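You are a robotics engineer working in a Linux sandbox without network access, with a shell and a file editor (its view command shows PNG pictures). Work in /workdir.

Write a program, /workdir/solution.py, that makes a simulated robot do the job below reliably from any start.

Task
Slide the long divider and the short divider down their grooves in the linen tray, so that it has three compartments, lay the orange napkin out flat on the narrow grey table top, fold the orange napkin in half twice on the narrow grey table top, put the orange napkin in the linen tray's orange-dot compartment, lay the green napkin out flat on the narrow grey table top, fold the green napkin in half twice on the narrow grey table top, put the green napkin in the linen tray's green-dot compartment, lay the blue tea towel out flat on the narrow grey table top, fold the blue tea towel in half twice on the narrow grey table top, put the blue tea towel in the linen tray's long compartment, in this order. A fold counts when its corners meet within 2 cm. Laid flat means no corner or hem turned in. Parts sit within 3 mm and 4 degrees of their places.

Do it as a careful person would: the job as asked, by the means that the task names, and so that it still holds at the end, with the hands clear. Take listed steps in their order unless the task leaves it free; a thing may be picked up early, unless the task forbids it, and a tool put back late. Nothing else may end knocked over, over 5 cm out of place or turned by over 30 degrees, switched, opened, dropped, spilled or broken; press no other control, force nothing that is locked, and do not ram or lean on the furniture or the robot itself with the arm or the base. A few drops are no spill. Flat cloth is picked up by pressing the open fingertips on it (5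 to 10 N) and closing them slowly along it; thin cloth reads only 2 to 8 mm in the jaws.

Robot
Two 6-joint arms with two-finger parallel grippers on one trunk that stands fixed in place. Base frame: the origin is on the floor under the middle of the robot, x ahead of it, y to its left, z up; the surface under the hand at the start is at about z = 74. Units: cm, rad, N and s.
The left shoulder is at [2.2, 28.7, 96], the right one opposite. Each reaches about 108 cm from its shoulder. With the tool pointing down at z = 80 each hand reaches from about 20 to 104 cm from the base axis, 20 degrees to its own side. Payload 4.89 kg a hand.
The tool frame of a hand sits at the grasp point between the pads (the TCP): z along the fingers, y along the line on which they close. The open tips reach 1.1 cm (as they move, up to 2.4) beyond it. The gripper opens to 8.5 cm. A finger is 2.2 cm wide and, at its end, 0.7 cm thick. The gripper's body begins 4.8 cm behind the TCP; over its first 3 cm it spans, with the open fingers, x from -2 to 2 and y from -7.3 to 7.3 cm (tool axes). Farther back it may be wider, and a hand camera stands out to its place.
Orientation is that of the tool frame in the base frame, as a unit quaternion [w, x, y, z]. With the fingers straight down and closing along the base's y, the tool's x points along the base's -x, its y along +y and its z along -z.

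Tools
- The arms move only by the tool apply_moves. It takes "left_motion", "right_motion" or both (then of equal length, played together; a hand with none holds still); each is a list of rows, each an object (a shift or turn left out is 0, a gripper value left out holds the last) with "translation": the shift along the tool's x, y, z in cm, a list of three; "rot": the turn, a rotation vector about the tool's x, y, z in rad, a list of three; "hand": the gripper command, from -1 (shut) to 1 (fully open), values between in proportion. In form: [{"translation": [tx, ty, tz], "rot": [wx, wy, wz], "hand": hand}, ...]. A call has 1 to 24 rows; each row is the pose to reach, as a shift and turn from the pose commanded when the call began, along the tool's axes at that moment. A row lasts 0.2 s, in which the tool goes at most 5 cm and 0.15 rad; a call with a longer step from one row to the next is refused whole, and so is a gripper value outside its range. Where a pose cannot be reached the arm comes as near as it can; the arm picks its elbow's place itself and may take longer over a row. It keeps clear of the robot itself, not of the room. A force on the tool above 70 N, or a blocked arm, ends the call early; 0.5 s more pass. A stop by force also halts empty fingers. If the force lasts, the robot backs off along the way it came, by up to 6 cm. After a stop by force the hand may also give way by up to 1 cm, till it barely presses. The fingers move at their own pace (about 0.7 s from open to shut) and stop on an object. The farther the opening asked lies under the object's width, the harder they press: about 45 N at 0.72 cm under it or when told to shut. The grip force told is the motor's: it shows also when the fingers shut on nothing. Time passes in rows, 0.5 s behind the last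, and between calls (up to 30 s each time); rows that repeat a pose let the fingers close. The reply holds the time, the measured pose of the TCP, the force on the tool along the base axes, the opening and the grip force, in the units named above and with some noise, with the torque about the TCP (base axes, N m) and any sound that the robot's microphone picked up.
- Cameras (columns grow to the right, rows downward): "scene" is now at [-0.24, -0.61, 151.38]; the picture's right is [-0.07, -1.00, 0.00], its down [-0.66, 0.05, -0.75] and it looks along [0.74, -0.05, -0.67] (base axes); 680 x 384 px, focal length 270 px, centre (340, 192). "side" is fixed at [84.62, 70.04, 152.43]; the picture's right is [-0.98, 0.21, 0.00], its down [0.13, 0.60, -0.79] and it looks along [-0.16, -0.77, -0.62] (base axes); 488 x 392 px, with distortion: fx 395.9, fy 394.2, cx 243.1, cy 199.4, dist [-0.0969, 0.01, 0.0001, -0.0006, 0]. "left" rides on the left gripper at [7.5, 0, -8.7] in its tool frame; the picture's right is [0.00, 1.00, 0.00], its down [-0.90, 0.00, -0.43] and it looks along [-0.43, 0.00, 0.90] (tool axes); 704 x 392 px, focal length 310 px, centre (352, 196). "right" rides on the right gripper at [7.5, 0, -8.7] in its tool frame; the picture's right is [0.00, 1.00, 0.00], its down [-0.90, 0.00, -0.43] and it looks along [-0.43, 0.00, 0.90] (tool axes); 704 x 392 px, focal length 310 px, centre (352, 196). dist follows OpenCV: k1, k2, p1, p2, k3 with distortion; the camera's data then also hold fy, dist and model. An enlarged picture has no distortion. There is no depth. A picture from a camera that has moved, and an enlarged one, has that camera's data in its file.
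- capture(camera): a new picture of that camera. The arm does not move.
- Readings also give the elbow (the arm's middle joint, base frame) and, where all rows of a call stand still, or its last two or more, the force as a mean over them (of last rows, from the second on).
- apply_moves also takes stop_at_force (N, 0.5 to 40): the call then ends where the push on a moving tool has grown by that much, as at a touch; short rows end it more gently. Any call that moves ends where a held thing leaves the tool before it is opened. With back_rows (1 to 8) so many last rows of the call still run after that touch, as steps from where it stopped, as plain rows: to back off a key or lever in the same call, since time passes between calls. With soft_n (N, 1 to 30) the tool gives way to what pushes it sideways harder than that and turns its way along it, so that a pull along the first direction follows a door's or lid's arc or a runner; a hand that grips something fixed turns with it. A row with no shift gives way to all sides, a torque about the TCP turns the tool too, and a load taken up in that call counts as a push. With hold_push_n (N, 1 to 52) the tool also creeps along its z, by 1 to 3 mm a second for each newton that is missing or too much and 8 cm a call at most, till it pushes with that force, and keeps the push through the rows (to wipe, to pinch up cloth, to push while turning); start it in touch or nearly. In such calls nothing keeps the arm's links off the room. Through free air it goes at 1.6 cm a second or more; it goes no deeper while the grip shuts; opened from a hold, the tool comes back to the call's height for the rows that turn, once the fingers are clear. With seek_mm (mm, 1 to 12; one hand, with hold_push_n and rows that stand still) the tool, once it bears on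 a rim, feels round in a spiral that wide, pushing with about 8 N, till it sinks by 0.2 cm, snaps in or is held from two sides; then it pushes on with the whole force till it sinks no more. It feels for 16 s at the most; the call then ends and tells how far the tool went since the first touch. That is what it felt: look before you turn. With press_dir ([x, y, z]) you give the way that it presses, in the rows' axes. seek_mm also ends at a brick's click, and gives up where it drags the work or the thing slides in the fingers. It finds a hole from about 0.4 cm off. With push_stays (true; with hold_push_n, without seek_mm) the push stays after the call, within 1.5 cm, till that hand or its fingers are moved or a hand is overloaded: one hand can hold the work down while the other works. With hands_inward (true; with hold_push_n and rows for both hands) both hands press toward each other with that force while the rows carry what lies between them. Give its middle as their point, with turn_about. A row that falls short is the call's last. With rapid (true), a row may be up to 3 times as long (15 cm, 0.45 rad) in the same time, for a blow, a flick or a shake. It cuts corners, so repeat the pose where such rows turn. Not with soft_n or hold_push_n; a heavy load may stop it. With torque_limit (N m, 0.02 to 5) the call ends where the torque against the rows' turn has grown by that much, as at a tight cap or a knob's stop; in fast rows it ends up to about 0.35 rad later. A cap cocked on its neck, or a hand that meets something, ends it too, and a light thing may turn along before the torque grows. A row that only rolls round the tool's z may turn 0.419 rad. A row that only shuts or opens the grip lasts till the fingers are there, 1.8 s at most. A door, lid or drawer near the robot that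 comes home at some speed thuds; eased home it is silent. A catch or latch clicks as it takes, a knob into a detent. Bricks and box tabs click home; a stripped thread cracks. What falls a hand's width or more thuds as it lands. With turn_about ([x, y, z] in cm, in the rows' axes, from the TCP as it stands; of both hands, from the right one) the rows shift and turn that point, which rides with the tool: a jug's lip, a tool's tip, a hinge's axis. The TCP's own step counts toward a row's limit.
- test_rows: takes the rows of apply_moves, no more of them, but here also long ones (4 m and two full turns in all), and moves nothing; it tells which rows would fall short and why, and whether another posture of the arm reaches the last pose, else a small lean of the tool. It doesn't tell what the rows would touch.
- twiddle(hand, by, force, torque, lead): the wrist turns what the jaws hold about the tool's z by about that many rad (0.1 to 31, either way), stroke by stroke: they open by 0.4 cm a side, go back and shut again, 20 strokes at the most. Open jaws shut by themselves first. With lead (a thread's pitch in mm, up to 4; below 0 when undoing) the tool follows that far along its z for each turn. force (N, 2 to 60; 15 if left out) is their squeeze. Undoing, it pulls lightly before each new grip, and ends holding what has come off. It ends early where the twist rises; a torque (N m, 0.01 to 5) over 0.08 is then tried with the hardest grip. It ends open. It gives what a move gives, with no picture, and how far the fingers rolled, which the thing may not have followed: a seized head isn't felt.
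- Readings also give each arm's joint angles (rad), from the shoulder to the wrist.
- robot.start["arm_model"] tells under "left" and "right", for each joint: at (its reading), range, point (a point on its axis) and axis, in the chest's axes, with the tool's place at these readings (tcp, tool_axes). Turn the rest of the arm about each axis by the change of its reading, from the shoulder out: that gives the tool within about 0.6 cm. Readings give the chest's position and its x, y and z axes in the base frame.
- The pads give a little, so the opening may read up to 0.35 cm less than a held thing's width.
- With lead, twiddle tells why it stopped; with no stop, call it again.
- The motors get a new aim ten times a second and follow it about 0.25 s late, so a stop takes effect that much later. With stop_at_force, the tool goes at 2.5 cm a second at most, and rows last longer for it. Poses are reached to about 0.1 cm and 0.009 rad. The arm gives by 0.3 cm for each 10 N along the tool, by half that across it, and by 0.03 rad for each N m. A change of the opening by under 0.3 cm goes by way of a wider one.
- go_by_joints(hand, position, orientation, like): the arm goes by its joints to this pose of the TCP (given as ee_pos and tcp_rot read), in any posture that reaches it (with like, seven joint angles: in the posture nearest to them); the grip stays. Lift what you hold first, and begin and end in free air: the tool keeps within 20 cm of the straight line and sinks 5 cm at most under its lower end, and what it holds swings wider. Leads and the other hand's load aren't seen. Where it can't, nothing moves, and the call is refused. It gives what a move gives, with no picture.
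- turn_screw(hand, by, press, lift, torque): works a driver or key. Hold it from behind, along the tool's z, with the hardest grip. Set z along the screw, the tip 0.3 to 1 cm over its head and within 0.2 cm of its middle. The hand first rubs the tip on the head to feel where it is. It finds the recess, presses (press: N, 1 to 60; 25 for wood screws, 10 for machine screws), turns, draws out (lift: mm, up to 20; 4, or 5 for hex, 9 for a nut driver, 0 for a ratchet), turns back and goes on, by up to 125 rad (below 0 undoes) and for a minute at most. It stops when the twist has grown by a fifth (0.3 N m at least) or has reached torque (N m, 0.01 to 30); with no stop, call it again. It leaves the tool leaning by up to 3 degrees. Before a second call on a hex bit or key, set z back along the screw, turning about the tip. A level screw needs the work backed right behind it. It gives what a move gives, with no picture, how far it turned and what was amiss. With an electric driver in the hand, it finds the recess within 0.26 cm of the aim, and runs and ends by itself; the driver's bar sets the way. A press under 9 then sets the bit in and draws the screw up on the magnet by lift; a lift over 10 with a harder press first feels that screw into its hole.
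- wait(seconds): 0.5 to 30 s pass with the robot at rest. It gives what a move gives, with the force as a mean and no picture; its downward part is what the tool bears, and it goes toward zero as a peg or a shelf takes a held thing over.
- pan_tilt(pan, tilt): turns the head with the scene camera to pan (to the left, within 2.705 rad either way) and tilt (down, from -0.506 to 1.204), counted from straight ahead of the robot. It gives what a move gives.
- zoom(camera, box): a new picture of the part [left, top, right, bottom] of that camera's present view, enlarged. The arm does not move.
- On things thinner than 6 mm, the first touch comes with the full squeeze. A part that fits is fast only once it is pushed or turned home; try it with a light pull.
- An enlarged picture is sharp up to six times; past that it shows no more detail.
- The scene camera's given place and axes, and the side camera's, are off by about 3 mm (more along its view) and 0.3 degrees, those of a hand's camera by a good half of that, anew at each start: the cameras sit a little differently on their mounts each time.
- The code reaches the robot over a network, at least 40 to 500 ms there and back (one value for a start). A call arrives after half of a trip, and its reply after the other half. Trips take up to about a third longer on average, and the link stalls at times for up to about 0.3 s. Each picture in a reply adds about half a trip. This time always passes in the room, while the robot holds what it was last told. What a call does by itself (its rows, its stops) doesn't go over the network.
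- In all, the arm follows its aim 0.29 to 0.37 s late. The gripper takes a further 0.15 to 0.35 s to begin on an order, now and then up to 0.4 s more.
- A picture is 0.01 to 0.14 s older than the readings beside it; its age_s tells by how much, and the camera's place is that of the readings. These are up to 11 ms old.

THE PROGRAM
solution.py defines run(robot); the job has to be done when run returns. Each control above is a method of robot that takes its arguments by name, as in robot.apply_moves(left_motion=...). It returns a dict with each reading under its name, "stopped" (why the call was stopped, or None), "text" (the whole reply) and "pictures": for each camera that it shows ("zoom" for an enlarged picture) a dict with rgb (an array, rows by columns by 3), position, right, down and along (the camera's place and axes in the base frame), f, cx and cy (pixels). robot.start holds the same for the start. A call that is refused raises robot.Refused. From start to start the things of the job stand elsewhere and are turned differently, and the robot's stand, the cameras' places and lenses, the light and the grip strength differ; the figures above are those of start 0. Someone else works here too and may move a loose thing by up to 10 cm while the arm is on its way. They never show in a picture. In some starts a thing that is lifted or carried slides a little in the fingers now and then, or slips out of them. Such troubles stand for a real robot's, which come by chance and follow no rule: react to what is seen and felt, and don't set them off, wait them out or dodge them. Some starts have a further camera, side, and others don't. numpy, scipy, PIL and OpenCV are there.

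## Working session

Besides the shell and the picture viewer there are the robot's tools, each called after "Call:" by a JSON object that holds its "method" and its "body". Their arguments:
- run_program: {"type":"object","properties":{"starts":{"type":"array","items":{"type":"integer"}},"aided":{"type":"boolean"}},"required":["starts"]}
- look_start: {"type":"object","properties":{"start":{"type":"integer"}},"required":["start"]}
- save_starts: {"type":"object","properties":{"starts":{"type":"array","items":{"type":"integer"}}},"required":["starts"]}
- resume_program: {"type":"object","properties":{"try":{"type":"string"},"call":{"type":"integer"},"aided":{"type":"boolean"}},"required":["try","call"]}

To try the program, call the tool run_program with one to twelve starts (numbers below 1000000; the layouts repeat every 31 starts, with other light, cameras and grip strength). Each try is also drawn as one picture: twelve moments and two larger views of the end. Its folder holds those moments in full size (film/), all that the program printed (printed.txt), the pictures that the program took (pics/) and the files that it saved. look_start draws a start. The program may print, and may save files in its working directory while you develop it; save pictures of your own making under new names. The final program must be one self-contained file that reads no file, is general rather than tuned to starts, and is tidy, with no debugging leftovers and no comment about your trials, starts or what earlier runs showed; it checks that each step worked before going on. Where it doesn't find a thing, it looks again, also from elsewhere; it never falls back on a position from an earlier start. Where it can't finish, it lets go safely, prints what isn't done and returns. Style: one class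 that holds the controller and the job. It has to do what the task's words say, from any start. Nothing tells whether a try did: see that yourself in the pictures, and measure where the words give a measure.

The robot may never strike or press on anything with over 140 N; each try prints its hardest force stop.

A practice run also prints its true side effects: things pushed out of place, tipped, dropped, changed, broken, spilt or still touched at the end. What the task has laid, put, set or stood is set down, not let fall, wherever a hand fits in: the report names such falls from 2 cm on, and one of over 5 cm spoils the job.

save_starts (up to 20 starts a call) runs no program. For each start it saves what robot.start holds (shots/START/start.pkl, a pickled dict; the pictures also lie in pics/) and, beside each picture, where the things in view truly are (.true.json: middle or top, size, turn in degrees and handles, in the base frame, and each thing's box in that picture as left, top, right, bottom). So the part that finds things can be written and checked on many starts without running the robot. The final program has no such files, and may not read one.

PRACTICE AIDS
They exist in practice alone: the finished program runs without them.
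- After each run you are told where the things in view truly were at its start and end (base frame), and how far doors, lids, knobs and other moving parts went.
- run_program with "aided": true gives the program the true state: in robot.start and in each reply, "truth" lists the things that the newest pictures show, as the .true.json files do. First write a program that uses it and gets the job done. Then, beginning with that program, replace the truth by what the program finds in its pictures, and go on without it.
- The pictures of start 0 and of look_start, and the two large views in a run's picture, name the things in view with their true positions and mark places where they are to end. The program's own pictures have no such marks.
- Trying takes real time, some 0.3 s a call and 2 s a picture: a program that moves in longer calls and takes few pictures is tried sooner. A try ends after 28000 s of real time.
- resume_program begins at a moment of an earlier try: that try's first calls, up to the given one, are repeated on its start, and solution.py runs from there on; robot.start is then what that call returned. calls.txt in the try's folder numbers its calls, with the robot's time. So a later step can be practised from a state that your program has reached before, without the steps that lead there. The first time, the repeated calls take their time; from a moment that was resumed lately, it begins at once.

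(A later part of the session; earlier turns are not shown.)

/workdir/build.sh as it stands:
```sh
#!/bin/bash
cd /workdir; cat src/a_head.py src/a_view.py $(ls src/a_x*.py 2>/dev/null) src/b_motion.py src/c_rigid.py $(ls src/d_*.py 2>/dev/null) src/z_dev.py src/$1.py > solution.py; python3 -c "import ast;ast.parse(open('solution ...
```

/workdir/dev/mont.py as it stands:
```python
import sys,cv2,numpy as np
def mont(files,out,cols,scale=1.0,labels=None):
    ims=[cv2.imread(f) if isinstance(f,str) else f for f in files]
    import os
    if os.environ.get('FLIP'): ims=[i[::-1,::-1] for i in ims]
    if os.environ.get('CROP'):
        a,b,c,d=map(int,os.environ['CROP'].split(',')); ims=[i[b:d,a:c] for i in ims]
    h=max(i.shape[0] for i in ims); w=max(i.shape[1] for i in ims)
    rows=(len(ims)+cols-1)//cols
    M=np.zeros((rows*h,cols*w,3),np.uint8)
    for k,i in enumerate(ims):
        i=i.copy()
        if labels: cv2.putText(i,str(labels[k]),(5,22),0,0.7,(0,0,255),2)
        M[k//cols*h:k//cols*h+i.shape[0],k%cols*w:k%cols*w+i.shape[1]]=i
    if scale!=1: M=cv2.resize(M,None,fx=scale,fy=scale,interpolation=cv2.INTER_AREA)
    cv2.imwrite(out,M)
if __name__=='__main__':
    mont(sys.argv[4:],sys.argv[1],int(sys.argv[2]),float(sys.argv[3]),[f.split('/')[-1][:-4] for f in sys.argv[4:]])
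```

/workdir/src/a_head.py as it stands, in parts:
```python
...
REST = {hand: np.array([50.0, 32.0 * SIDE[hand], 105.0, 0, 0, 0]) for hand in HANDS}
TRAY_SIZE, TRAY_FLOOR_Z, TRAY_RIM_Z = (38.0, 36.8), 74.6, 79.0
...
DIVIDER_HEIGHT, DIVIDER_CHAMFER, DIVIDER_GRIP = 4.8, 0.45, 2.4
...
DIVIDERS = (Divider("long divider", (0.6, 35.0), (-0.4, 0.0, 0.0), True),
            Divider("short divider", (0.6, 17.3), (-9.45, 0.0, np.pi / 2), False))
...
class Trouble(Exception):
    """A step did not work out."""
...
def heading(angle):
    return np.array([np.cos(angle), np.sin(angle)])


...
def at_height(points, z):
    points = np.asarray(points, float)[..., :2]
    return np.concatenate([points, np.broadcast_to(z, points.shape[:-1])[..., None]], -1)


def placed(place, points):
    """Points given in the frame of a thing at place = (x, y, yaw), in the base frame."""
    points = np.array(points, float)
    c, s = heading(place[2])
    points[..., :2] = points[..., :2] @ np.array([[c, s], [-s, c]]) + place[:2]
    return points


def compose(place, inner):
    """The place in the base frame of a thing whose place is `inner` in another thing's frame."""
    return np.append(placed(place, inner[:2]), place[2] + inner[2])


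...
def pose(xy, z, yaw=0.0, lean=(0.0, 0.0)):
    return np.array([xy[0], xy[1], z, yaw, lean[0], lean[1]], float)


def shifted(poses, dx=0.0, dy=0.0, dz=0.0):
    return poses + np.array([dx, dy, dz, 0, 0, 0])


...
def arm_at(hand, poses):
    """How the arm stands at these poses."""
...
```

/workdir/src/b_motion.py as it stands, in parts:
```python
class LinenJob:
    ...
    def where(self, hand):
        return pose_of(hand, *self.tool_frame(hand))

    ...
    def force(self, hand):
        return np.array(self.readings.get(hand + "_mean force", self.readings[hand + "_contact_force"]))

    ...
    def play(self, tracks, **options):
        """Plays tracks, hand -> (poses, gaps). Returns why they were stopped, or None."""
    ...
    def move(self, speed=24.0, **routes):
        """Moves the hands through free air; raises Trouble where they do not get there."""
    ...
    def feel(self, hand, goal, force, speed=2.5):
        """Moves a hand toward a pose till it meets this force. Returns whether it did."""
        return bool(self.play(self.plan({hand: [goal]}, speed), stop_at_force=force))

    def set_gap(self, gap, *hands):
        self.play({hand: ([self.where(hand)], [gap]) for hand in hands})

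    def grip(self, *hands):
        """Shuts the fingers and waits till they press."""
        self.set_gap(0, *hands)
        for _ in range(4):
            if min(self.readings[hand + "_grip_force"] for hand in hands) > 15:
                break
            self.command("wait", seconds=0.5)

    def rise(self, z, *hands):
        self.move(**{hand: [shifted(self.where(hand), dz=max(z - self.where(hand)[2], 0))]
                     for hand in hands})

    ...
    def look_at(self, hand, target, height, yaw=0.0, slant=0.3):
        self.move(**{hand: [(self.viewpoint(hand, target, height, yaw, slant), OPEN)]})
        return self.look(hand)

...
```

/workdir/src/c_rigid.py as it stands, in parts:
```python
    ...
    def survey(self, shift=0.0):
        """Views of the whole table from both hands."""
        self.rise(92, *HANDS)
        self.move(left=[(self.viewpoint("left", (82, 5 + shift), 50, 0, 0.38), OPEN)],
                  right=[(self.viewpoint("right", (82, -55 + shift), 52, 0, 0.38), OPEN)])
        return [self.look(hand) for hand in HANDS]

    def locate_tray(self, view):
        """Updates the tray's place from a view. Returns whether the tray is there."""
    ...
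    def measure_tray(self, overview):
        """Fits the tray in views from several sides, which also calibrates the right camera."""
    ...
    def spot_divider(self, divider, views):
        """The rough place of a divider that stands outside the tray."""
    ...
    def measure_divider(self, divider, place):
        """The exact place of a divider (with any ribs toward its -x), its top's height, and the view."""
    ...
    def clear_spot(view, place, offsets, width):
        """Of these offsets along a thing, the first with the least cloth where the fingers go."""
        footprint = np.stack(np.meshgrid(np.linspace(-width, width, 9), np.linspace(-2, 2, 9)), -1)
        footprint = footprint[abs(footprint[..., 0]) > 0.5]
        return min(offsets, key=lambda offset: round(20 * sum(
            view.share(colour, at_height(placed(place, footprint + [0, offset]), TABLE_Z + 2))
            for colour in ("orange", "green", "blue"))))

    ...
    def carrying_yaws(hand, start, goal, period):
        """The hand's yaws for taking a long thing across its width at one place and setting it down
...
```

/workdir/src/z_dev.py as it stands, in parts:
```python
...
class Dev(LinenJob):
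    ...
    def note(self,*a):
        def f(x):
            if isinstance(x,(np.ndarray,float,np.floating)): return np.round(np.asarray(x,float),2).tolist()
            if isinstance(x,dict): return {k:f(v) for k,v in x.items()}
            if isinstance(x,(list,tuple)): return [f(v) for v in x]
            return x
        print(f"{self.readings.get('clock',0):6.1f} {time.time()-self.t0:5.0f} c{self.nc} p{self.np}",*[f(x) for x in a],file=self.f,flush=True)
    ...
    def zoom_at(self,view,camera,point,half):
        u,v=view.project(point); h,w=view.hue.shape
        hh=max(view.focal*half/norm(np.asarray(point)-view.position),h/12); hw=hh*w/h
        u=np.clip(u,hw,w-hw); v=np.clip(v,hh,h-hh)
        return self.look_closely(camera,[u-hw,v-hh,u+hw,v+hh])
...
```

```bash
cd /workdir; for s in 1 13 11 8 4 0; do echo "== $s"; grep -E "spot|divider|above|down|home|seek|TRUTH|tray" runs/019_start$s/log.txt | cut -c1-230 | head -40; done
```

```text
== 1
  15.8    21 c9 p4 tray [83.51, -62.53, 1.66] 0.8 [0.06, 0.19, 0.28] [-0.11, -0.09, 0.41]
  15.8    22 c9 p4 spot [67.25, -8.75, 3.12] 0.88
  21.2    29 c11 p5 divider [67.33, -8.52, 3.11] [0.6, 35.1] 1.0 79.37
  34.7    47 c16 p5 above right [87.56, -62.52, 82.11, 0.09, 0.0, -0.0] F [1.0, -0.1, -0.8] gap 0.62 gf 30.5
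  38.1    54 c17 p5 down [-0.16, -0.03, 3.34, 0.01, 0.02, -0.0] [-1.8, 0.0, 2.6]
  40.7    58 c18 p5 down [-0.25, -0.04, 2.06, 0.01, 0.02, -0.01] [-2.1, 1.1, 29.6]
  42.4    62 c19 p5 home [-0.48, -0.01, -0.37, 0.01, -0.0, -0.01] [1.3, 0.4, 2.3]
  47.4    69 c23 p6 tray True [83.44, -62.53, 1.66]
  47.4    69 c23 p6 TRUTH [[[83.4, -62.6, 76.5], 96.0, 0], [[83.3, -63.2, 77.0], 96.0, 0]]
  50.4    75 c25 p7 spot [70.5, -9.0, 3.1] 0.95
  53.5    79 c27 p8 divider [70.88, -8.65, 3.11] [1.14, 17.16] 0.86 79.1
  68.5    99 c33 p8 above right [84.34, -71.97, 81.93, -1.48, -0.0, -0.0] F [0.3, -0.6, 0.0] gap 0.6 gf 30.2
  71.7   104 c34 p8 down [0.02, -0.16, 3.43, 0.01, -0.01, 0.04] [0.0, -3.3, 4.0]
  74.3   108 c35 p8 down [0.05, -0.23, 1.96, 0.01, -0.0, 0.03] [-4.3, 1.0, 29.0]
  75.9   111 c36 p8 home [0.09, -0.22, 0.37, 0.01, 0.0, 0.02] [-1.4, -1.0, 29.4]
  89.1   135 c37 p8 seek [0.24, -0.05, 0.18, -0.0, -0.01, 0.05] clock: 89.1
  90.5   139 c38 p8 home [0.25, -0.05, 0.18, 0.0, -0.01, 0.05] [0.3, 0.6, 2.5]
  96.2   147 c42 p9 tray True [83.54, -62.42, 1.66]
  96.2   147 c42 p9 TRUTH [[[83.5, -62.5, 76.5], 96.0, 0], [[84.5, -71.8, 79.2], -175.0, 16]]
== 13
  17.4    21 c9 p4 tray [82.28, -59.14, 4.69] 0.8 [0.04, 0.01, 0.01] [0.18, -0.09, 0.09]
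  17.4    22 c9 p4 spot [69.0, -9.25, 2.95] 0.8
  22.0    28 c11 p5 divider [69.21, -8.81, 2.93] [0.6, 35.04] 1.0 79.33
  34.8    45 c16 p5 above right [86.21, -58.85, 82.31, -0.02, 0.01, -0.0] F [-0.1, -0.1, -0.3] gap 0.58 gf 34.6
  38.5    52 c17 p5 down [0.03, -0.01, 3.17, 0.0, 0.0, -0.0] [0.3, 0.4, -0.8]
  40.9    56 c18 p5 down [0.03, 0.01, 0.44, 0.0, 0.0, -0.0] [0.1, 0.5, -0.2]
  42.5    60 c19 p5 home [0.02, -0.02, 0.01, 0.0, 0.0, -0.0] [0.3, -0.1, 1.3]
  48.5    68 c23 p6 tray True [82.27, -59.11, 4.69]
  48.5    68 c23 p6 TRUTH [[[82.3, -59.2, 76.5], -91.0, 0], [[82.2, -58.5, 77.0], -91.0, 0]]
  52.2    74 c25 p7 spot [72.5, -9.5, 2.92] 0.96
  55.5    80 c27 p8 divider [72.51, -9.54, 2.93] [0.6, 17.27] 1.0 79.26
  71.5    99 c33 p8 above right [82.51, -49.64, 81.95, -1.59, -0.01, 0.0] F [0.1, 0.2, -0.8] gap 0.57 gf 34.3
  74.7   104 c34 p8 down [0.04, -0.06, 3.54, 0.0, -0.0, 0.02] [0.6, -2.9, 3.3]
  77.3   108 c35 p8 down [0.05, -0.2, 1.55, 0.01, 0.0, 0.01] [-1.8, -1.3, 24.5]
  78.9   112 c36 p8 home [0.07, -0.15, 0.06, 0.01, 0.0, 0.02] [-1.6, 1.1, 25.0]
  85.8   121 c40 p9 tray True [82.29, -59.11, 4.69]
  85.8   121 c40 p9 TRUTH [[[82.3, -59.2, 76.5], -91.0, 0], [[82.5, -49.7, 79.0], 179.0, 15]]
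== 11
  15.4    22 c9 p4 tray [83.76, -66.3, 6.17] 0.78 [0.08, 0.17, 0.42] [-0.27, -0.13, 0.43]
  15.4    22 c9 p4 spot [65.5, -17.0, 3.1] 0.92
  20.7    29 c11 p5 divider [65.39, -16.84, 3.09] [0.6, 34.95] 0.82 79.27
  33.9    46 c16 p5 above right [83.9, -62.08, 81.95, -1.68, 0.0, -0.0] F [-0.8, -5.9, 1.0] gap 0.61 gf 34.6
  37.1    51 c17 p5 down [0.17, -0.09, 4.64, -0.0, 0.01, -0.01] [-1.4, -5.5, 24.5]
  40.3    56 c18 p5 down [0.05, 0.26, 0.82, 0.0, 0.0, -0.03] [-0.9, -4.4, 31.3]
  42.1    59 c19 p5 home [-0.12, 0.33, -1.69, 0.01, -0.0, -0.04] [-0.8, 0.2, 1.1]
  48.2    66 c23 p6 tray True [83.7, -66.08, 6.17]
  48.2    66 c23 p6 TRUTH [[[83.7, -66.1, 76.5], -6.0, 0], [[83.0, -65.9, 77.0], -6.0, 0]]
  51.3    71 c25 p7 spot [68.75, -17.0, 3.1] 0.97
  54.2    75 c27 p8 divider [69.09, -16.99, 3.09] [1.22, 16.84] 0.84 78.65
  66.9    90 c32 p8 above right [74.2, -65.25, 81.63, -0.11, -0.01, 0.0] F [0.8, 0.5, -0.3] gap 0.62 gf 34.2
  69.9    95 c33 p8 down [0.18, -0.2, 3.47, -0.0, 0.04, -0.0] [-0.8, 0.9, 3.9]
  72.5   100 c34 p8 down [0.34, -0.24, 1.57, -0.0, 0.05, -0.01] [-0.9, 2.2, 26.7]
  74.1   103 c35 p8 home [0.35, -0.27, 0.21, -0.0, 0.05, -0.01] [0.0, 2.5, 30.9]
  79.5   111 c39 p9 tray True [83.71, -66.06, 6.17]
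  79.5   111 c39 p9 TRUTH [[[83.7, -66.1, 76.5], -6.0, 0], [[74.4, -65.2, 79.4], -97.0, 17]]
== 8
  17.0    22 c9 p4 tray [81.31, -58.1, 4.7] 0.81 [-0.02, 0.04, 0.19] [0.05, -0.07, 0.09]
  17.0    23 c9 p4 spot [67.5, -8.25, 0.25] 0.86
  22.2    28 c11 p5 divider [67.44, -8.01, 0.26] [0.59, 35.11] 1.0 79.37
  35.9    47 c16 p5 above right [87.08, -57.89, 82.64, -0.02, 0.0, -0.01] F [-0.1, 0.1, -0.6] gap 0.62 gf 31.0
  40.2    54 c17 p5 down [-0.18, -0.01, 3.23, 0.0, -0.03, -0.01] [3.3, -0.1, 0.5]
  42.8    58 c18 p5 down [-0.12, 0.01, 1.28, 0.0, -0.03, -0.01] [0.8, -0.6, 16.1]
  44.5    62 c19 p5 home [0.01, -0.0, 0.18, 0.0, -0.02, -0.0] [0.2, 1.6, 24.0]
  51.0    72 c23 p6 tray True [81.26, -58.11, 4.7]
  51.0    72 c23 p6 TRUTH [[[81.3, -58.1, 76.5], -91.0, 0], [[81.2, -57.4, 79.0], -91.0, 7]]
  55.0    78 c25 p7 spot [70.75, -7.5, 0.25] 0.98
  59.3    83 c27 p8 divider [71.19, -7.08, 0.26] [1.14, 17.15] 0.86 79.09
  77.5   108 c33 p8 above right [81.32, -48.62, 82.16, -1.58, 0.0, -0.01] F [0.2, 2.4, 4.1] gap 0.59 gf 30.5
  81.2   114 c34 p8 down [-0.03, 0.05, 3.26, -0.0, 0.0, -0.01] [0.4, 0.5, 3.1]
  83.8   118 c35 p8 down [0.04, 0.07, 1.54, -0.0, 0.0, 0.01] [1.5, -0.2, 23.7]
  85.5   121 c36 p8 home [-0.0, 0.09, -0.03, -0.0, 0.0, 0.01] [4.8, 1.1, 23.5]
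  93.0   132 c40 p9 tray True [81.24, -58.12, 4.7]
  93.0   132 c40 p9 TRUTH [[[81.3, -58.1, 76.5], -91.0, 0], [[81.4, -48.6, 80.2], 179.0, 25]]
== 4
  15.8    23 c9 p4 tray [81.2, -57.58, 4.73] 0.81 [-0.09, -0.09, -0.3] [0.06, 0.12, -0.01]
  15.8    23 c9 p4 spot [66.5, -10.75, 2.92] 0.95
  20.6    29 c11 p5 divider [66.57, -10.35, 2.92] [0.6, 35.06] 1.0 79.34
  33.8    48 c16 p5 above right [87.39, -56.89, 81.98, 0.02, 0.01, -0.01] F [0.7, -0.1, -1.5] gap 0.61 gf 21.5
  37.0    54 c17 p5 down [0.07, 0.25, 3.43, 0.01, 0.01, -0.0] [-0.2, -1.0, 1.0]
  39.7    59 c18 p5 down [0.11, 0.24, 1.38, 0.01, 0.01, -0.0] [0.5, -1.5, 17.4]
  41.4    61 c19 p5 home [0.08, 0.23, -0.27, 0.01, 0.01, 0.0] [1.3, -0.7, 16.9]
  46.9    68 c23 p6 tray True [81.15, -57.58, 4.72]
  46.9    68 c23 p6 TRUTH [[[81.3, -57.6, 76.5], -89.0, 0], [[81.4, -56.7, 79.2], -89.0, 7]]
  50.7    74 c25 p7 spot [69.75, -11.25, 2.92] 0.97
  54.7    78 c27 p8 divider [70.11, -11.16, 2.92] [1.1, 17.19] 0.89 79.14
  71.1   100 c33 p8 above right [81.14, -47.96, 82.03, -1.56, 0.0, -0.0] F [-0.9, 0.3, 1.7] gap 0.62 gf 21.7
  74.5   105 c34 p8 down [0.07, 0.14, 3.36, -0.0, 0.0, -0.01] [-1.1, 0.1, 1.8]
  77.2   109 c35 p8 down [0.11, 0.03, 1.2, -0.01, 0.01, -0.0] [-2.2, 0.8, 16.5]
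  78.9   113 c36 p8 home [0.1, 0.04, -0.35, -0.01, 0.01, 0.0] [-0.2, 0.8, 17.7]
  85.4   122 c40 p9 tray True [81.17, -57.56, 4.73]
  85.4   122 c40 p9 TRUTH [[[81.3, -57.6, 76.5], -89.0, 0], [[81.1, -48.2, 79.5], -180.0, 16]]
== 0
  17.6    21 c9 p4 tray [81.71, -56.98, 4.73] 0.81 [-0.08, 0.27, -0.04] [0.34, 0.05, 0.05]
  17.6    22 c9 p4 spot [67.0, -14.25, 0.02] 0.93
  22.9    27 c11 p5 divider [67.04, -13.79, 0.02] [0.59, 35.08] 1.0 79.35
  36.6    43 c16 p5 above right [84.2, -56.62, 82.2, 0.03, 0.0, -0.0] F [-0.2, 0.2, 0.4] gap 0.58 gf 43.6
  40.5    49 c17 p5 down [0.11, -0.01, 3.28, 0.0, 0.01, -0.0] [-1.2, 0.0, -0.8]
  43.1    53 c18 p5 down [0.07, -0.02, 0.43, 0.0, 0.01, -0.0] [1.2, -1.1, 0.1]
  44.7    56 c19 p5 home [0.08, 0.0, -0.02, 0.0, 0.01, -0.0] [0.3, 0.3, 1.7]
  49.7    63 c23 p6 tray True [81.68, -57.01, 4.73]
  49.7    63 c23 p6 TRUTH [[[81.7, -57.0, 76.5], -89.0, 0], [[81.8, -56.3, 77.0], -89.0, 0]]
  52.5    68 c25 p7 spot [70.25, -13.75, 3.12] 0.97
  55.5    72 c27 p8 divider [70.41, -13.71, 3.16] [0.59, 17.3] 1.0 79.3
  71.4    95 c33 p8 above right [81.59, -47.51, 81.89, -1.55, 0.0, 0.0] F [-0.2, -0.4, 0.0] gap 0.6 gf 43.1
  74.9   101 c34 p8 down [0.11, 0.04, 3.27, -0.0, 0.0, 0.0] [0.3, -0.8, -0.3]
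  77.3   105 c35 p8 down [0.11, 0.03, 0.39, -0.0, 0.0, 0.0] [-0.4, -0.5, -0.5]
  78.9   108 c36 p8 home [0.13, 0.05, 0.01, -0.0, 0.0, 0.0] [-0.2, -0.2, 0.8]
  84.9   117 c40 p9 tray True [81.69, -56.96, 4.73]
  84.9   117 c40 p9 TRUTH [[[81.7, -57.0, 76.5], -89.0, 0], [[81.6, -47.5, 77.0], -179.0, 0]]
```

```bash
cd /workdir; ls runs | head -80 | tr '\n' ' '; python3 dev/mont.py /tmp/m.png 2 1 runs/019_start13/p009_right_look_at.png runs/019_start1/p008_right_look_at.png runs/019_start11/p008_right_look_at.png runs/019_start8/p006_right_look_at.png; cat runs/019_start13/calls.txt | sed -n 28,42p | cut -c1-300
```

```text
003_start0 004_start1 004_start11 004_start3 004_start9 005_start0 005_start1 005_start10 005_start13 005_start14 005_start16 005_start17 005_start2 005_start3 005_start4 005_start7 005_start8 006_start0 006_start10 006_start12 006_start14 006_start24 006_start3 006_start6 006_start7 006_start8 006_start9 007_start0 007_start1 007_start11 007_start2 007_start24 007_start3 007_start4 007_start5 007_start6 007_start7 007_start8 007_start9 008_start0 008_start1 008_start2 008_start24 008_start3 008_start6 008_start7 008_start8 008_start9 009_start0 009_start1 009_start10 009_start13 009_start14 009_start16 009_start17 009_start2 009_start3 009_start4 009_start8 009_start9 010_start0 011_start4 012_start0 012_start107 012_start14 012_start16 012_start17 012_start31 012_start45 012_start47 012_start48 012_start62 012_start76 012_start93 013_start107 013_start138 013_start14 013_start169 013_start200 013_start231 28 60.0 s apply_moves
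29 62.0 s apply_moves
30 63.4 s apply_moves
31 64.6 s apply_moves
32 70.2 s apply_moves
33 71.5 s apply_moves
34 74.7 s apply_moves
35 77.3 s apply_moves
36 78.9 s apply_moves
37 81.4 s apply_moves
38 82.8 s apply_moves
39 85.8 s apply_moves
40 86.0 s capture
41 88.8 s apply_moves
42 89.0 s capture
```

View /tmp/m.png

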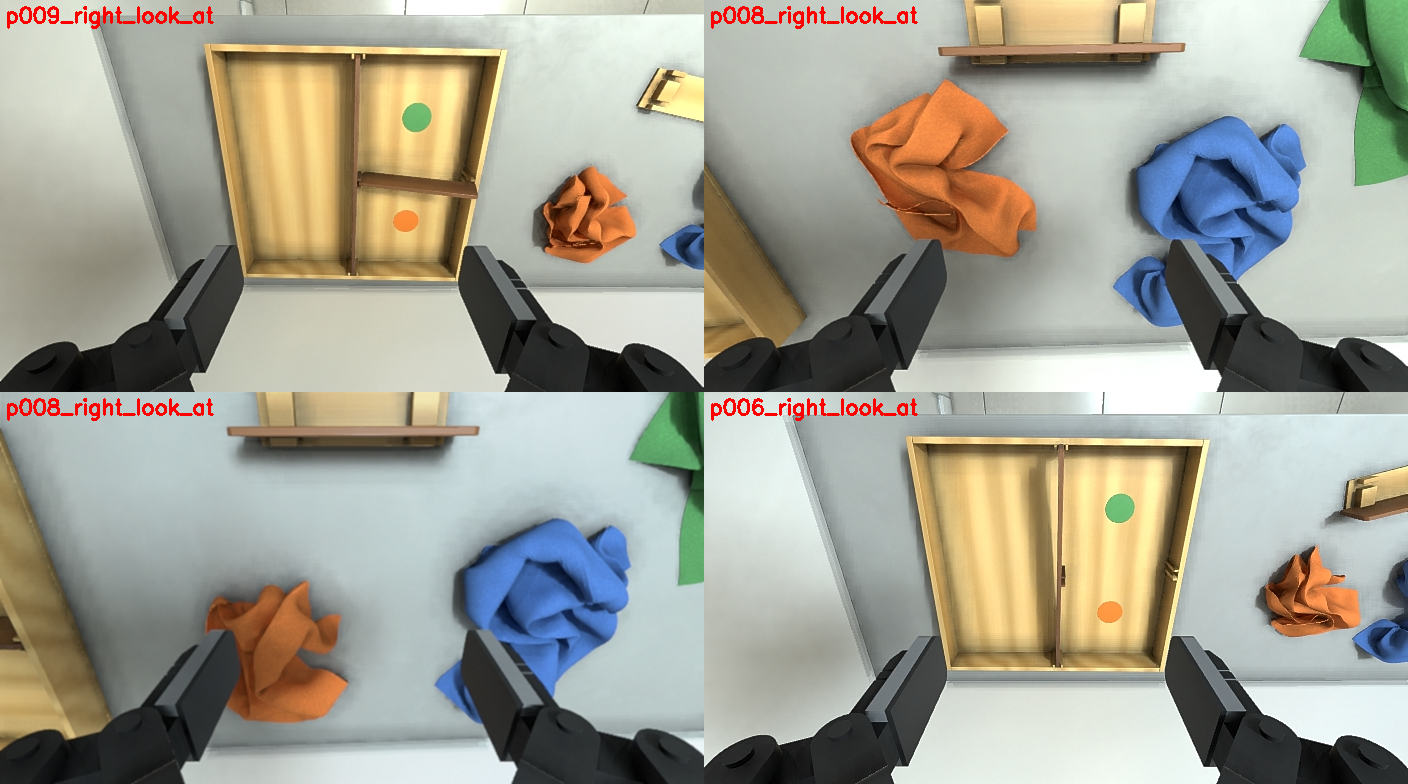

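```bash
cd /workdir; ls runs/003_start0 runs/003_start0/pics runs/004_start1 runs/004_start1/pics runs/005_start0 | tr '\n' ' ' | cut -c1-2500; grep -l "left the tool" runs/*/log.txt | tr '\n' ' '; grep -h -B1 "left the tool" runs/00[3-9]*/log.txt runs/019*/log.txt | cut -c1-200 | head -60
```

```text
runs/003_start0: calls.txt film film.png pics printed.txt solution.py  runs/003_start0/pics: 000_left.json 000_left.png 000_right.json 000_right.png 000_scene.json 000_scene.png 000_side.json 000_side.png 004_right.json 004_right.png 010_right.json 010_right.png 014_scene.json 014_scene.png 015_zoom.json 015_zoom.png 016_side.json 016_side.png  runs/004_start1: calls.txt film film.png pics printed.txt solution.py  runs/004_start1/pics: 000_left.json 000_left.png 000_right.json 000_right.png 000_scene.json 000_scene.png 000_side.json 000_side.png 002_right.json 002_right.png 005_right.json 005_right.png 006_zoom.json 006_zoom.png 008_right.json 008_right.png 009_zoom.json 009_zoom.png 010_scene.json 010_scene.png 012_left.json 012_left.png 017_left.json 017_left.png 020_scene.json 020_scene.png 021_zoom.json 021_zoom.png 022_side.json 022_side.png  runs/005_start0: calls.txt film film.png log.txt p001_hang0.jpg p001_hang0.json p002_low_pre.jpg p002_low_pre.json p003_low_post.jpg p003_low_post.json p004_hang1.jpg p004_hang1.json p005_hang1.jpg p005_hang1.json p006_hang1.jpg p006_hang1.json p007_hang1.jpg p007_hang1.json p008_hang1.jpg p008_hang1.json p009_hang1.jpg p009_hang1.json p010_hang1.jpg p010_hang1.json p011_side_pre.jpg p011_side_pre.json p012_side_post.jpg p012_side_post.json p013_two.jpg p013_two.json p014_laid.jpg p014_laid.json pics printed.txt solution.py 
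runs/005_start1/log.txt runs/005_start3/log.txt runs/007_start3/log.txt runs/009_start1/log.txt runs/009_start16/log.txt runs/009_start2/log.txt runs/009_start3/log.txt runs/009_start4/log.txt runs/009_start8/log.txt runs/012_start76/log.txt runs/013_start107/log.txt runs/013_start138/log.txt runs/013_start169/log.txt runs/013_start200/log.txt runs/013_start262/log.txt runs/013_start324/log.txt runs/013_start45/log.txt runs/015_start293/log.txt runs/019_start4/log.txt   18.1    98 pinched left [74.43, 22.94, 76.62] F [-2.0, -0.4, 5.6] gap 0.0 gf 26.3
  19.3   103    stopped stopped in row 3 (left hand): the held thing left the tool; the commanded pose is now the measured one
--
  45.9   223 low left [68.44, 7.9, 113.4] F [0.0, 0.7, 0.4] gap 0.13 gf 20.9
  48.1   236    stopped stopped in row 7 (left hand): the held thing left the tool; the commanded pose is now the measured one
--
 101.5   143 c56 p16 gripped right [73.05, -3.42, 73.86, 1.47, -0.0, -0.0] F [0.23, -0.16, 0.13] gap 5.39 gf 20.9
 106.2   150 c57 p16    STOP stopped in row 16 (right hand): the held thing left the tool; the commanded pose is now the measured one
--
    raise Trouble(stopped)
<run_path>.Trouble: stopped in row 16 (right hand): the held thing left the tool; the commanded pose is now the measured one
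--
 152.3   354 c75 p15 spread 1 6 1 1 -1
 165.3   389 c77 p15    STOP stopped in row 7 (right hand): the held thing left the tool; the commanded pose is now the measured one
--
 201.9   466 c84 p18 pinch+ right [86.03, -12.84, 74.25, 1.73, -0.01, -0.0] F [-1.83, -0.26, 6.03] gap 0.04 gf 1.5
 203.9   475 c86 p19    STOP stopped in row 3 (left hand): the held thing left the tool; the commanded pose is now the measured one
--
    raise Trouble(stopped)
<run_path>.Trouble: stopped in row 3 (left hand): the held thing left the tool; the commanded pose is now the measured one
--
 363.8  1244 c150 p32 hang right [97.63, -15.36, 115.69, -0.78, 0.58, 0.17] F [-0.3, 0.4, -0.2] gap 0.28 gf 6.1
 368.4  1257 c151 p32    STOP stopped in row 19 (left hand): the held thing left the tool; the commanded pose is now the measured one
--
 259.6   796 c114 p24 hang right [97.69, -14.04, 105.65, -0.78, 0.37, 0.41] F [0.1, 1.2, -0.2] gap 0.19 gf 5.9
 261.3   808 c115 p24    STOP stopped in row 5 (right hand): the held thing left the tool; the commanded pose is now the measured one
--
 238.5   691 c102 p20 hang right [65.03, -11.76, 105.5, 0.79, -0.0, 0.24] F [0.4, -0.7, -0.1] gap 0.2 gf 8.3
 241.6   706 c103 p20    STOP stopped in row 13 (left hand): the held thing left the tool; the commanded pose is now the measured one
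--
 304.0   972 c122 p23 pinch+ right [77.98, -8.42, 74.15, -1.18, 0.01, 0.0] F [2.01, 1.99, 6.65] gap 0.11 gf 13.6
 308.5  1001 c124 p24    STOP stopped in row 13 (right hand): the held thing left the tool; the commanded pose is now the measured one
--
    raise Trouble(stopped)
<run_path>.Trouble: stopped in row 13 (right hand): the held thing left the tool; the commanded pose is now the measured one
--
 162.1   375 c74 p15 pinch right [71.43, 13.22, 74.14, 1.04, -0.03, 0.03] F [-1.02, 0.01, 6.69] gap 0.01 gf 17.0
 163.3   380 c75 p15    STOP stopped in row 3 (left hand): the held thing left the tool; the commanded pose is now the measured one
```

```bash
cd /workdir; tail -30 runs/007_start3/log.txt | cut -c1-220; cat runs/007_start3/printed.txt | tail -20 | cut -c1-300; python3 dev/mont.py /tmp/m.png 2 1 runs/004_start1/pics/006_zoom.png runs/004_start1/pics/009_zoom.png runs/003_start0/pics/015_zoom.png runs/004_start1/pics/021_zoom.png
```

```text
  38.2    57 c21 p7 in True [-0.14, -0.03, 1.95, 0.0, -0.0, 0.0] [0.6, 0.2, -2.0] [0.03, 0.08, 0.11]
  40.2    60 c22 p7 home True [-0.05, -0.05, -0.02, -0.0, 0.0, 0.0] [1.4, -0.4, 0.2] [-0.02, -0.06, 0.17]
  45.0    66 c26 p8 tray True [82.73, -62.45, 1.41]
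  45.0    66 c26 p8 TRUTH [[[82.7, -62.4, 76.5], 81.0, 0], [[82.7, -63.1, 77.0], 81.0, 0]]
  45.0    67 c26 p8 spot [70.0, -15.5, 3.08] 0.94
  49.2    72 c28 p9 divider [69.15, -15.5, 3.04] [0.0, 17.3] 0.36
  49.2    73 c28 p9 spot [74.25, -8.25, 3.05] 0.92
  51.8    76 c30 p10 divider [74.14, -8.15, 3.05] [0.61, 17.2] 1.0
  51.8    76 c30 p10 ribs [0.04, 0.0]
  60.3    87 c35 p11 gripped right [74.13, -8.05, 76.92, 1.47, -0.0, -0.01] F [-0.01, 0.03, 0.1] gap 0.61 gf 19.9
  69.8   102 c40 p12 err [-0.01, 0.81, -0.7, -1.11, -0.48, 0.04]
  69.8   102 c40 p12 above right [81.2, -71.7, 82.13, -1.74, -0.0, 0.0] F [-0.3, 0.9, -0.2] gap 0.61 gf 19.4
  72.6   107 c41 p12 in False [-0.01, -0.06, 0.51, 0.0, -0.0, -0.0] [2.2, -0.4, 1.2] [-0.02, -0.04, 0.12]
  73.9   109 c42 p12 home True [-0.0, -0.05, 0.45, 0.0, 0.0, 0.0] [1.4, 0.0, 0.8] [-0.03, -0.05, 0.04]
  80.0   117 c46 p13 tray True [82.72, -62.45, 1.41]
  80.0   117 c46 p13 TRUTH [[[82.7, -62.4, 76.5], 81.0, 0], [[81.2, -71.7, 77.0], 171.0, 0]]
  87.8   127 c51 p15 stand [72.75, -8.25, 3.04] 0.96
  92.3   133 c53 p16 stand [72.5, -8.0, 3.04] 0.94
 101.5   143 c56 p16 gripped right [73.05, -3.42, 73.86, 1.47, -0.0, -0.0] F [0.23, -0.16, 0.13] gap 5.39 gf 20.9
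 106.2   150 c57 p16    STOP stopped in row 16 (right hand): the held thing left the tool; the commanded pose is now the measured one
 106.2   150 c57 p16 Traceback (most recent call last):
  File "solution.py", line 755, in run
    s=b.carry_stand(s,b.beside_tray())
  File "solution.py", line 682, in carry_stand
    self.move(right=[shifted(take, dz=7), shifted(put, dz=7), shifted(put, dz=1.2)])
    ~~~~~~~~~^^^^^^^^^^^^^^^^^^^^^^^^^^^^^^^^^^^^^^^^^^^^^^^^^^^^^^^^^^^^^^^^^^^^^^^
  File "solution.py", line 477, in move
    raise Trouble(stopped)
<run_path>.Trouble: stopped in row 16 (right hand): the held thing left the tool; the commanded pose is now the measured one
```

View /tmp/m.png

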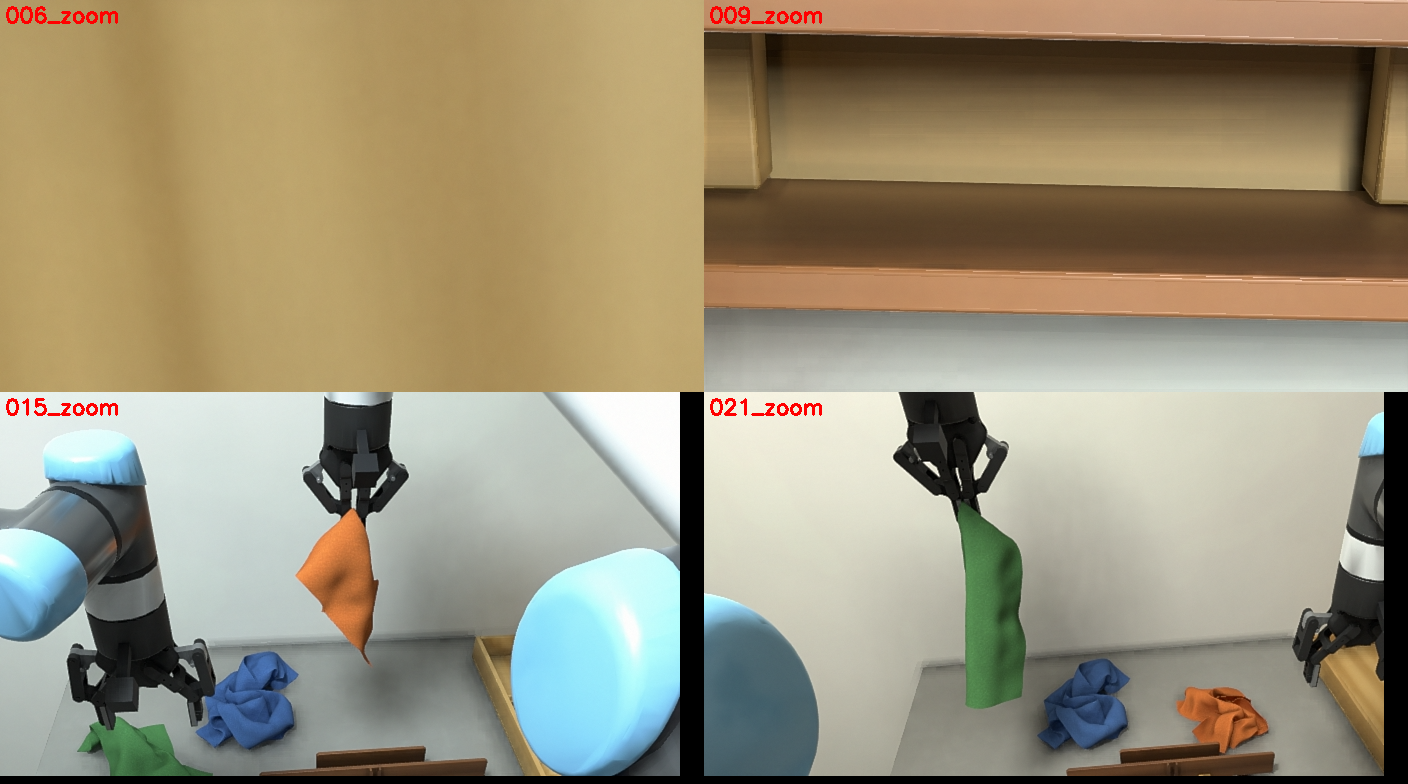

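View /workdir/runs/007_start3/film.png

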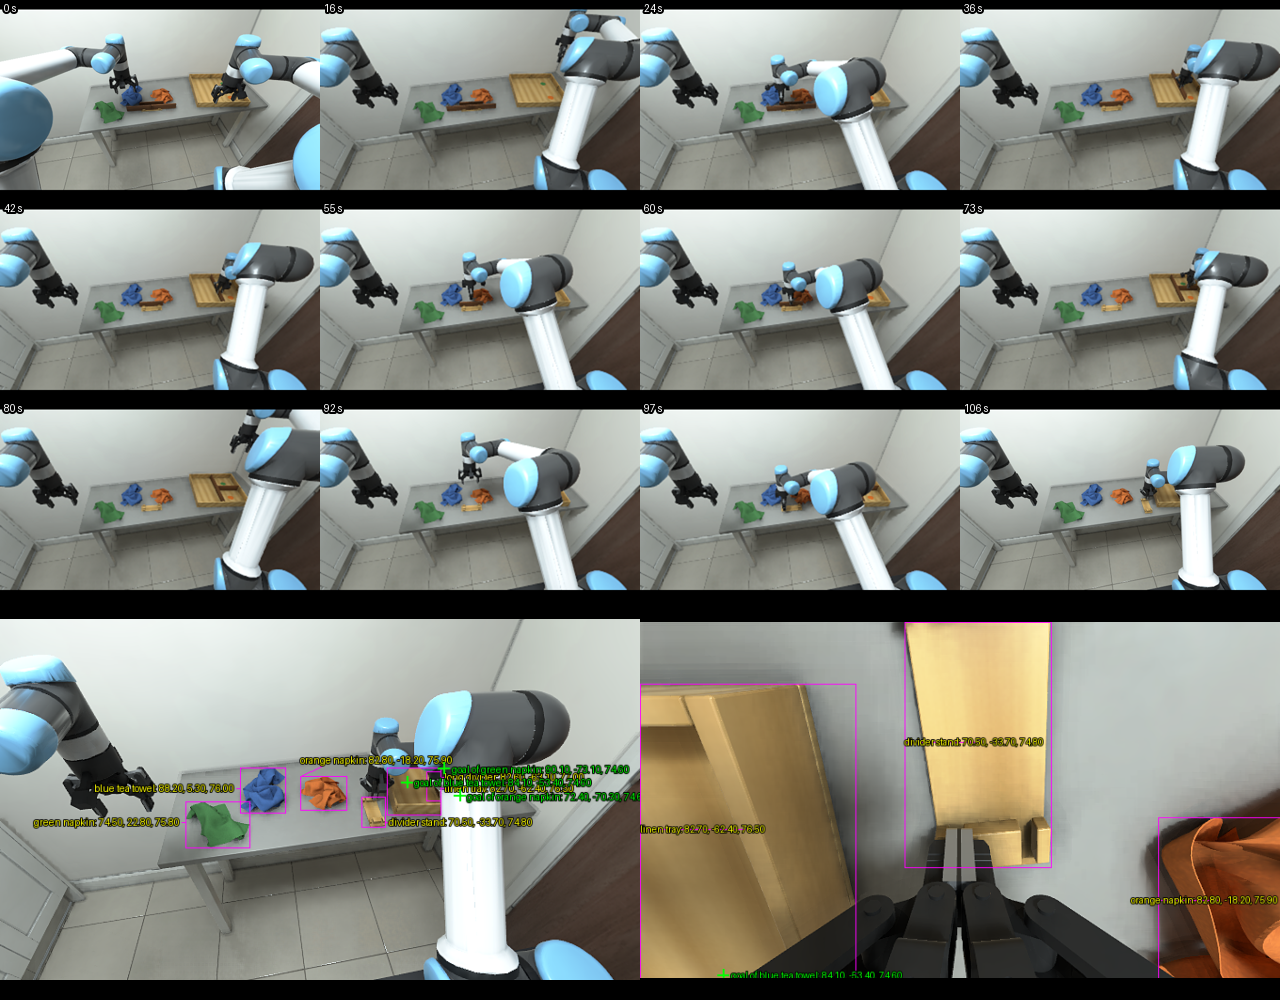

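```bash
cd /workdir; cat > src/e12.py <<'EOF'
class Dv(Dev):
    def mom(self): return np.array(self.readings['right_moment'])
    def fit_divider(self, divider, views, err):
        place, top, view = self.measure_divider(divider, self.spot_divider(divider, views))
        offsets = (2.4, -2.4, 4, -4, 6, -6) if divider.ribbed else (0, 2, -2, 4, -4, 5.5, -5.5)
        hold = (0, self.clear_spot(view, place, offsets, 2.0))
        seat = compose(self.tray, divider.seat)
        first, second = self.carrying_yaws("right", place, seat, np.pi * (1 + divider.ribbed))
        seat[2] = place[2] + second - first
        take = pose(placed(place, hold), top - DIVIDER_GRIP, first)
        self.move(right=[(shifted(take, dz=6), 2.6), shifted(take, dz=3)])
        if self.feel("right", take, 6):
            raise Trouble(f"the fingers met the {divider.name}")
        self.note('take',self.where('right')-take)
        self.grip("right")
        held = self.where("right")
        self.note('held',held-take,self.force('right'),self.mom())
        along = heading(place[2] + np.pi / 2)
        hold, pitch = (0, (held[:2] - place[:2]) @ along), held[4:] @ along
        home = pose(placed(seat, hold), TRAY_FLOOR_Z + DIVIDER_HEIGHT + held[2] - top, second,
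                    pitch * heading(seat[2] + np.pi / 2))
        self.move(right=[shifted(held, dz=2)], speed=8)
        self.tag='lifted'; self.peek(0,0,'right'); self.tag=''
        L=divider.size[1]
        u=heading(seat[2]+np.pi/2)
        toward = (self.tray[:2]-seat[:2]) if not divider.ribbed else -np.array([1,0.3])
        u=u*np.sign(u@toward); v=np.array([-u[1],u[0]])
        h=(home[:2]-seat[:2])@u; g=home[2]-TRAY_FLOOR_Z
        def at(a,bA,bB,zA,zB):
            a+=err[0]; bA+=err[1]; bB+=err[2]
            th=(zB-zA)/L; s=0.5+h/L
            xy=home[:2]+u*(a+g*th)+v*(s*bA+(1-s)*bB)
            return pose(xy,TRAY_RIM_Z+g+s*zA+(1-s)*zB,home[3]+(bA-bB)/L,home[4:]-u*th)
        def state():
            w=self.where('right'); th=-(w[4:]-home[4:])@u; s=0.5+h/L; d=w[:2]-home[:2]; ps=(w[3]-home[3])*L; z=w[2]-TRAY_RIM_Z-g
            return np.array([d@u-g*th-err[0], d@v+(1-s)*ps-err[1], d@v-s*ps-err[2], z-(1-s)*th*L, z+s*th*L])
        def rep(t,*k):
            F=self.force('right'); M=self.mom()
            self.note(t,*k,state(),'roll',(self.where('right')[4:]-home[4:])@v*10,'F',[F[:2]@u,F[:2]@v,F[2]],'M',[M[:2]@u,M[:2]@v,M[2]])
        top=0.4*(not divider.ribbed)
        self.note('stretch',arm_at('right',np.array([at(0,0,0,1,1),at(0,0,0,-1,1)])).stretch)
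        self.move(right=[shifted(take, dz=13), shifted(home, dz=13), at(-0.3,0,0,0.7+top,0.7)])
        rep('above')
        self.tag='above'; self.peek(0,0,'right'); self.tag=''
        def dip(p0,p1):
            self.play({'right':([p0]*2,[None]*2)}); rep('  ready')
            n=14
            return self.play({'right':([p0+(p1-p0)*(k+1)/n for k in range(n)],[None]*n)},torque_limit=0.1)
        for bA in (0,0.22,-0.22,0.44,-0.44):
            s=dip(at(-0.3,bA,0,0.7+top,0.7),at(-0.3,bA,0,-1.1,0.7)); rep('dipA',bA,bool(s))
            if not s: break
            self.play({'right':([at(-0.3,bA,0,0.7+top,0.7)],[None])})
        s=self.feel('right',at(0.6,bA,0,-1.1,0.7),2,speed=0.4); rep('touch',s)
        st=state(); a=st[0]+(0.0 if s else -0.5)
        a=a+ (1.1+top)*1.8/L*0.5 -0.1
        for bB in (0,0.22,-0.22,0.44,-0.44):
            s=dip(at(st[0]-0.1,bA,bB,-1.1,0.7),at(a,bA,bB,-1.1,-1.1)); rep('dipB',bB,bool(s))
            if not s: break
            self.play({'right':([at(st[0]-0.1,bA,bB,-1.1,0.7)],[None])})
        s=self.feel('right',at(a,bA,bB,-5,-5),10); rep('down',s)
        self.set_gap(2.6, "right")
        self.rise(90, "right")
        view = self.look_at("right", self.tray, 48, 0, 0.36)
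        self.note("tray", self.locate_tray(view), self.tray)
ORDER=[0,1,2,3,4,8,13,14,16,5,6,11]
def run(robot):
    b=Dv(robot)
    n=ORDER.index(b.layout) if b.layout in ORDER else 0
    try:
        views=b.survey()
        b.move(left=[REST['left']])
        b.measure_tray(views[1])
        if n==0:
            for pt in ((-0.4,17.3),(-17.9,0)):
                P=placed(b.tray,pt)
                for yaw,sl in ((0,0.0),(0,0.5)):
                    v=b.look_at('right',P,24,yaw,sl); b.zoom_at(v,'right',at_height(P,78.5),2)
            pl=b.spot_divider(DIVIDERS[0],views); P=placed(pl,(0,17))
            for yaw,sl in ((0,0.0),(0,0.8)):
                v=b.look_at('right',P,20,yaw,sl); b.zoom_at(v,'right',at_height(P,77),3)
            for yaw,sl in ((0,0.0),(0,0.8)):
                v=b.look_at('right',pl,20,yaw,sl); b.zoom_at(v,'right',at_height(pl,78),3)
        err={2:(0.25,0,0),3:(-0.25,0,0),7:(0,0.3,0.3),8:(0,-0.3,0.3),9:(0,0,-0.35)}.get(n,(0,0,0)); b.note('err',err)
        for d in DIVIDERS:
            b.fit_divider(d,views,err)
            b.note('TRUTH',[(b.T[n]['centre'],b.T[n]['yaw'],b.T[n]['tilt']) for n in ('linen tray',d.name)])
            views=[b.look_at('right',(75,-20),45,0,0.25)]
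    except Exception:
        b.note(traceback.format_exc())
EOF
./build.sh e12
```

```text
(no output)
```

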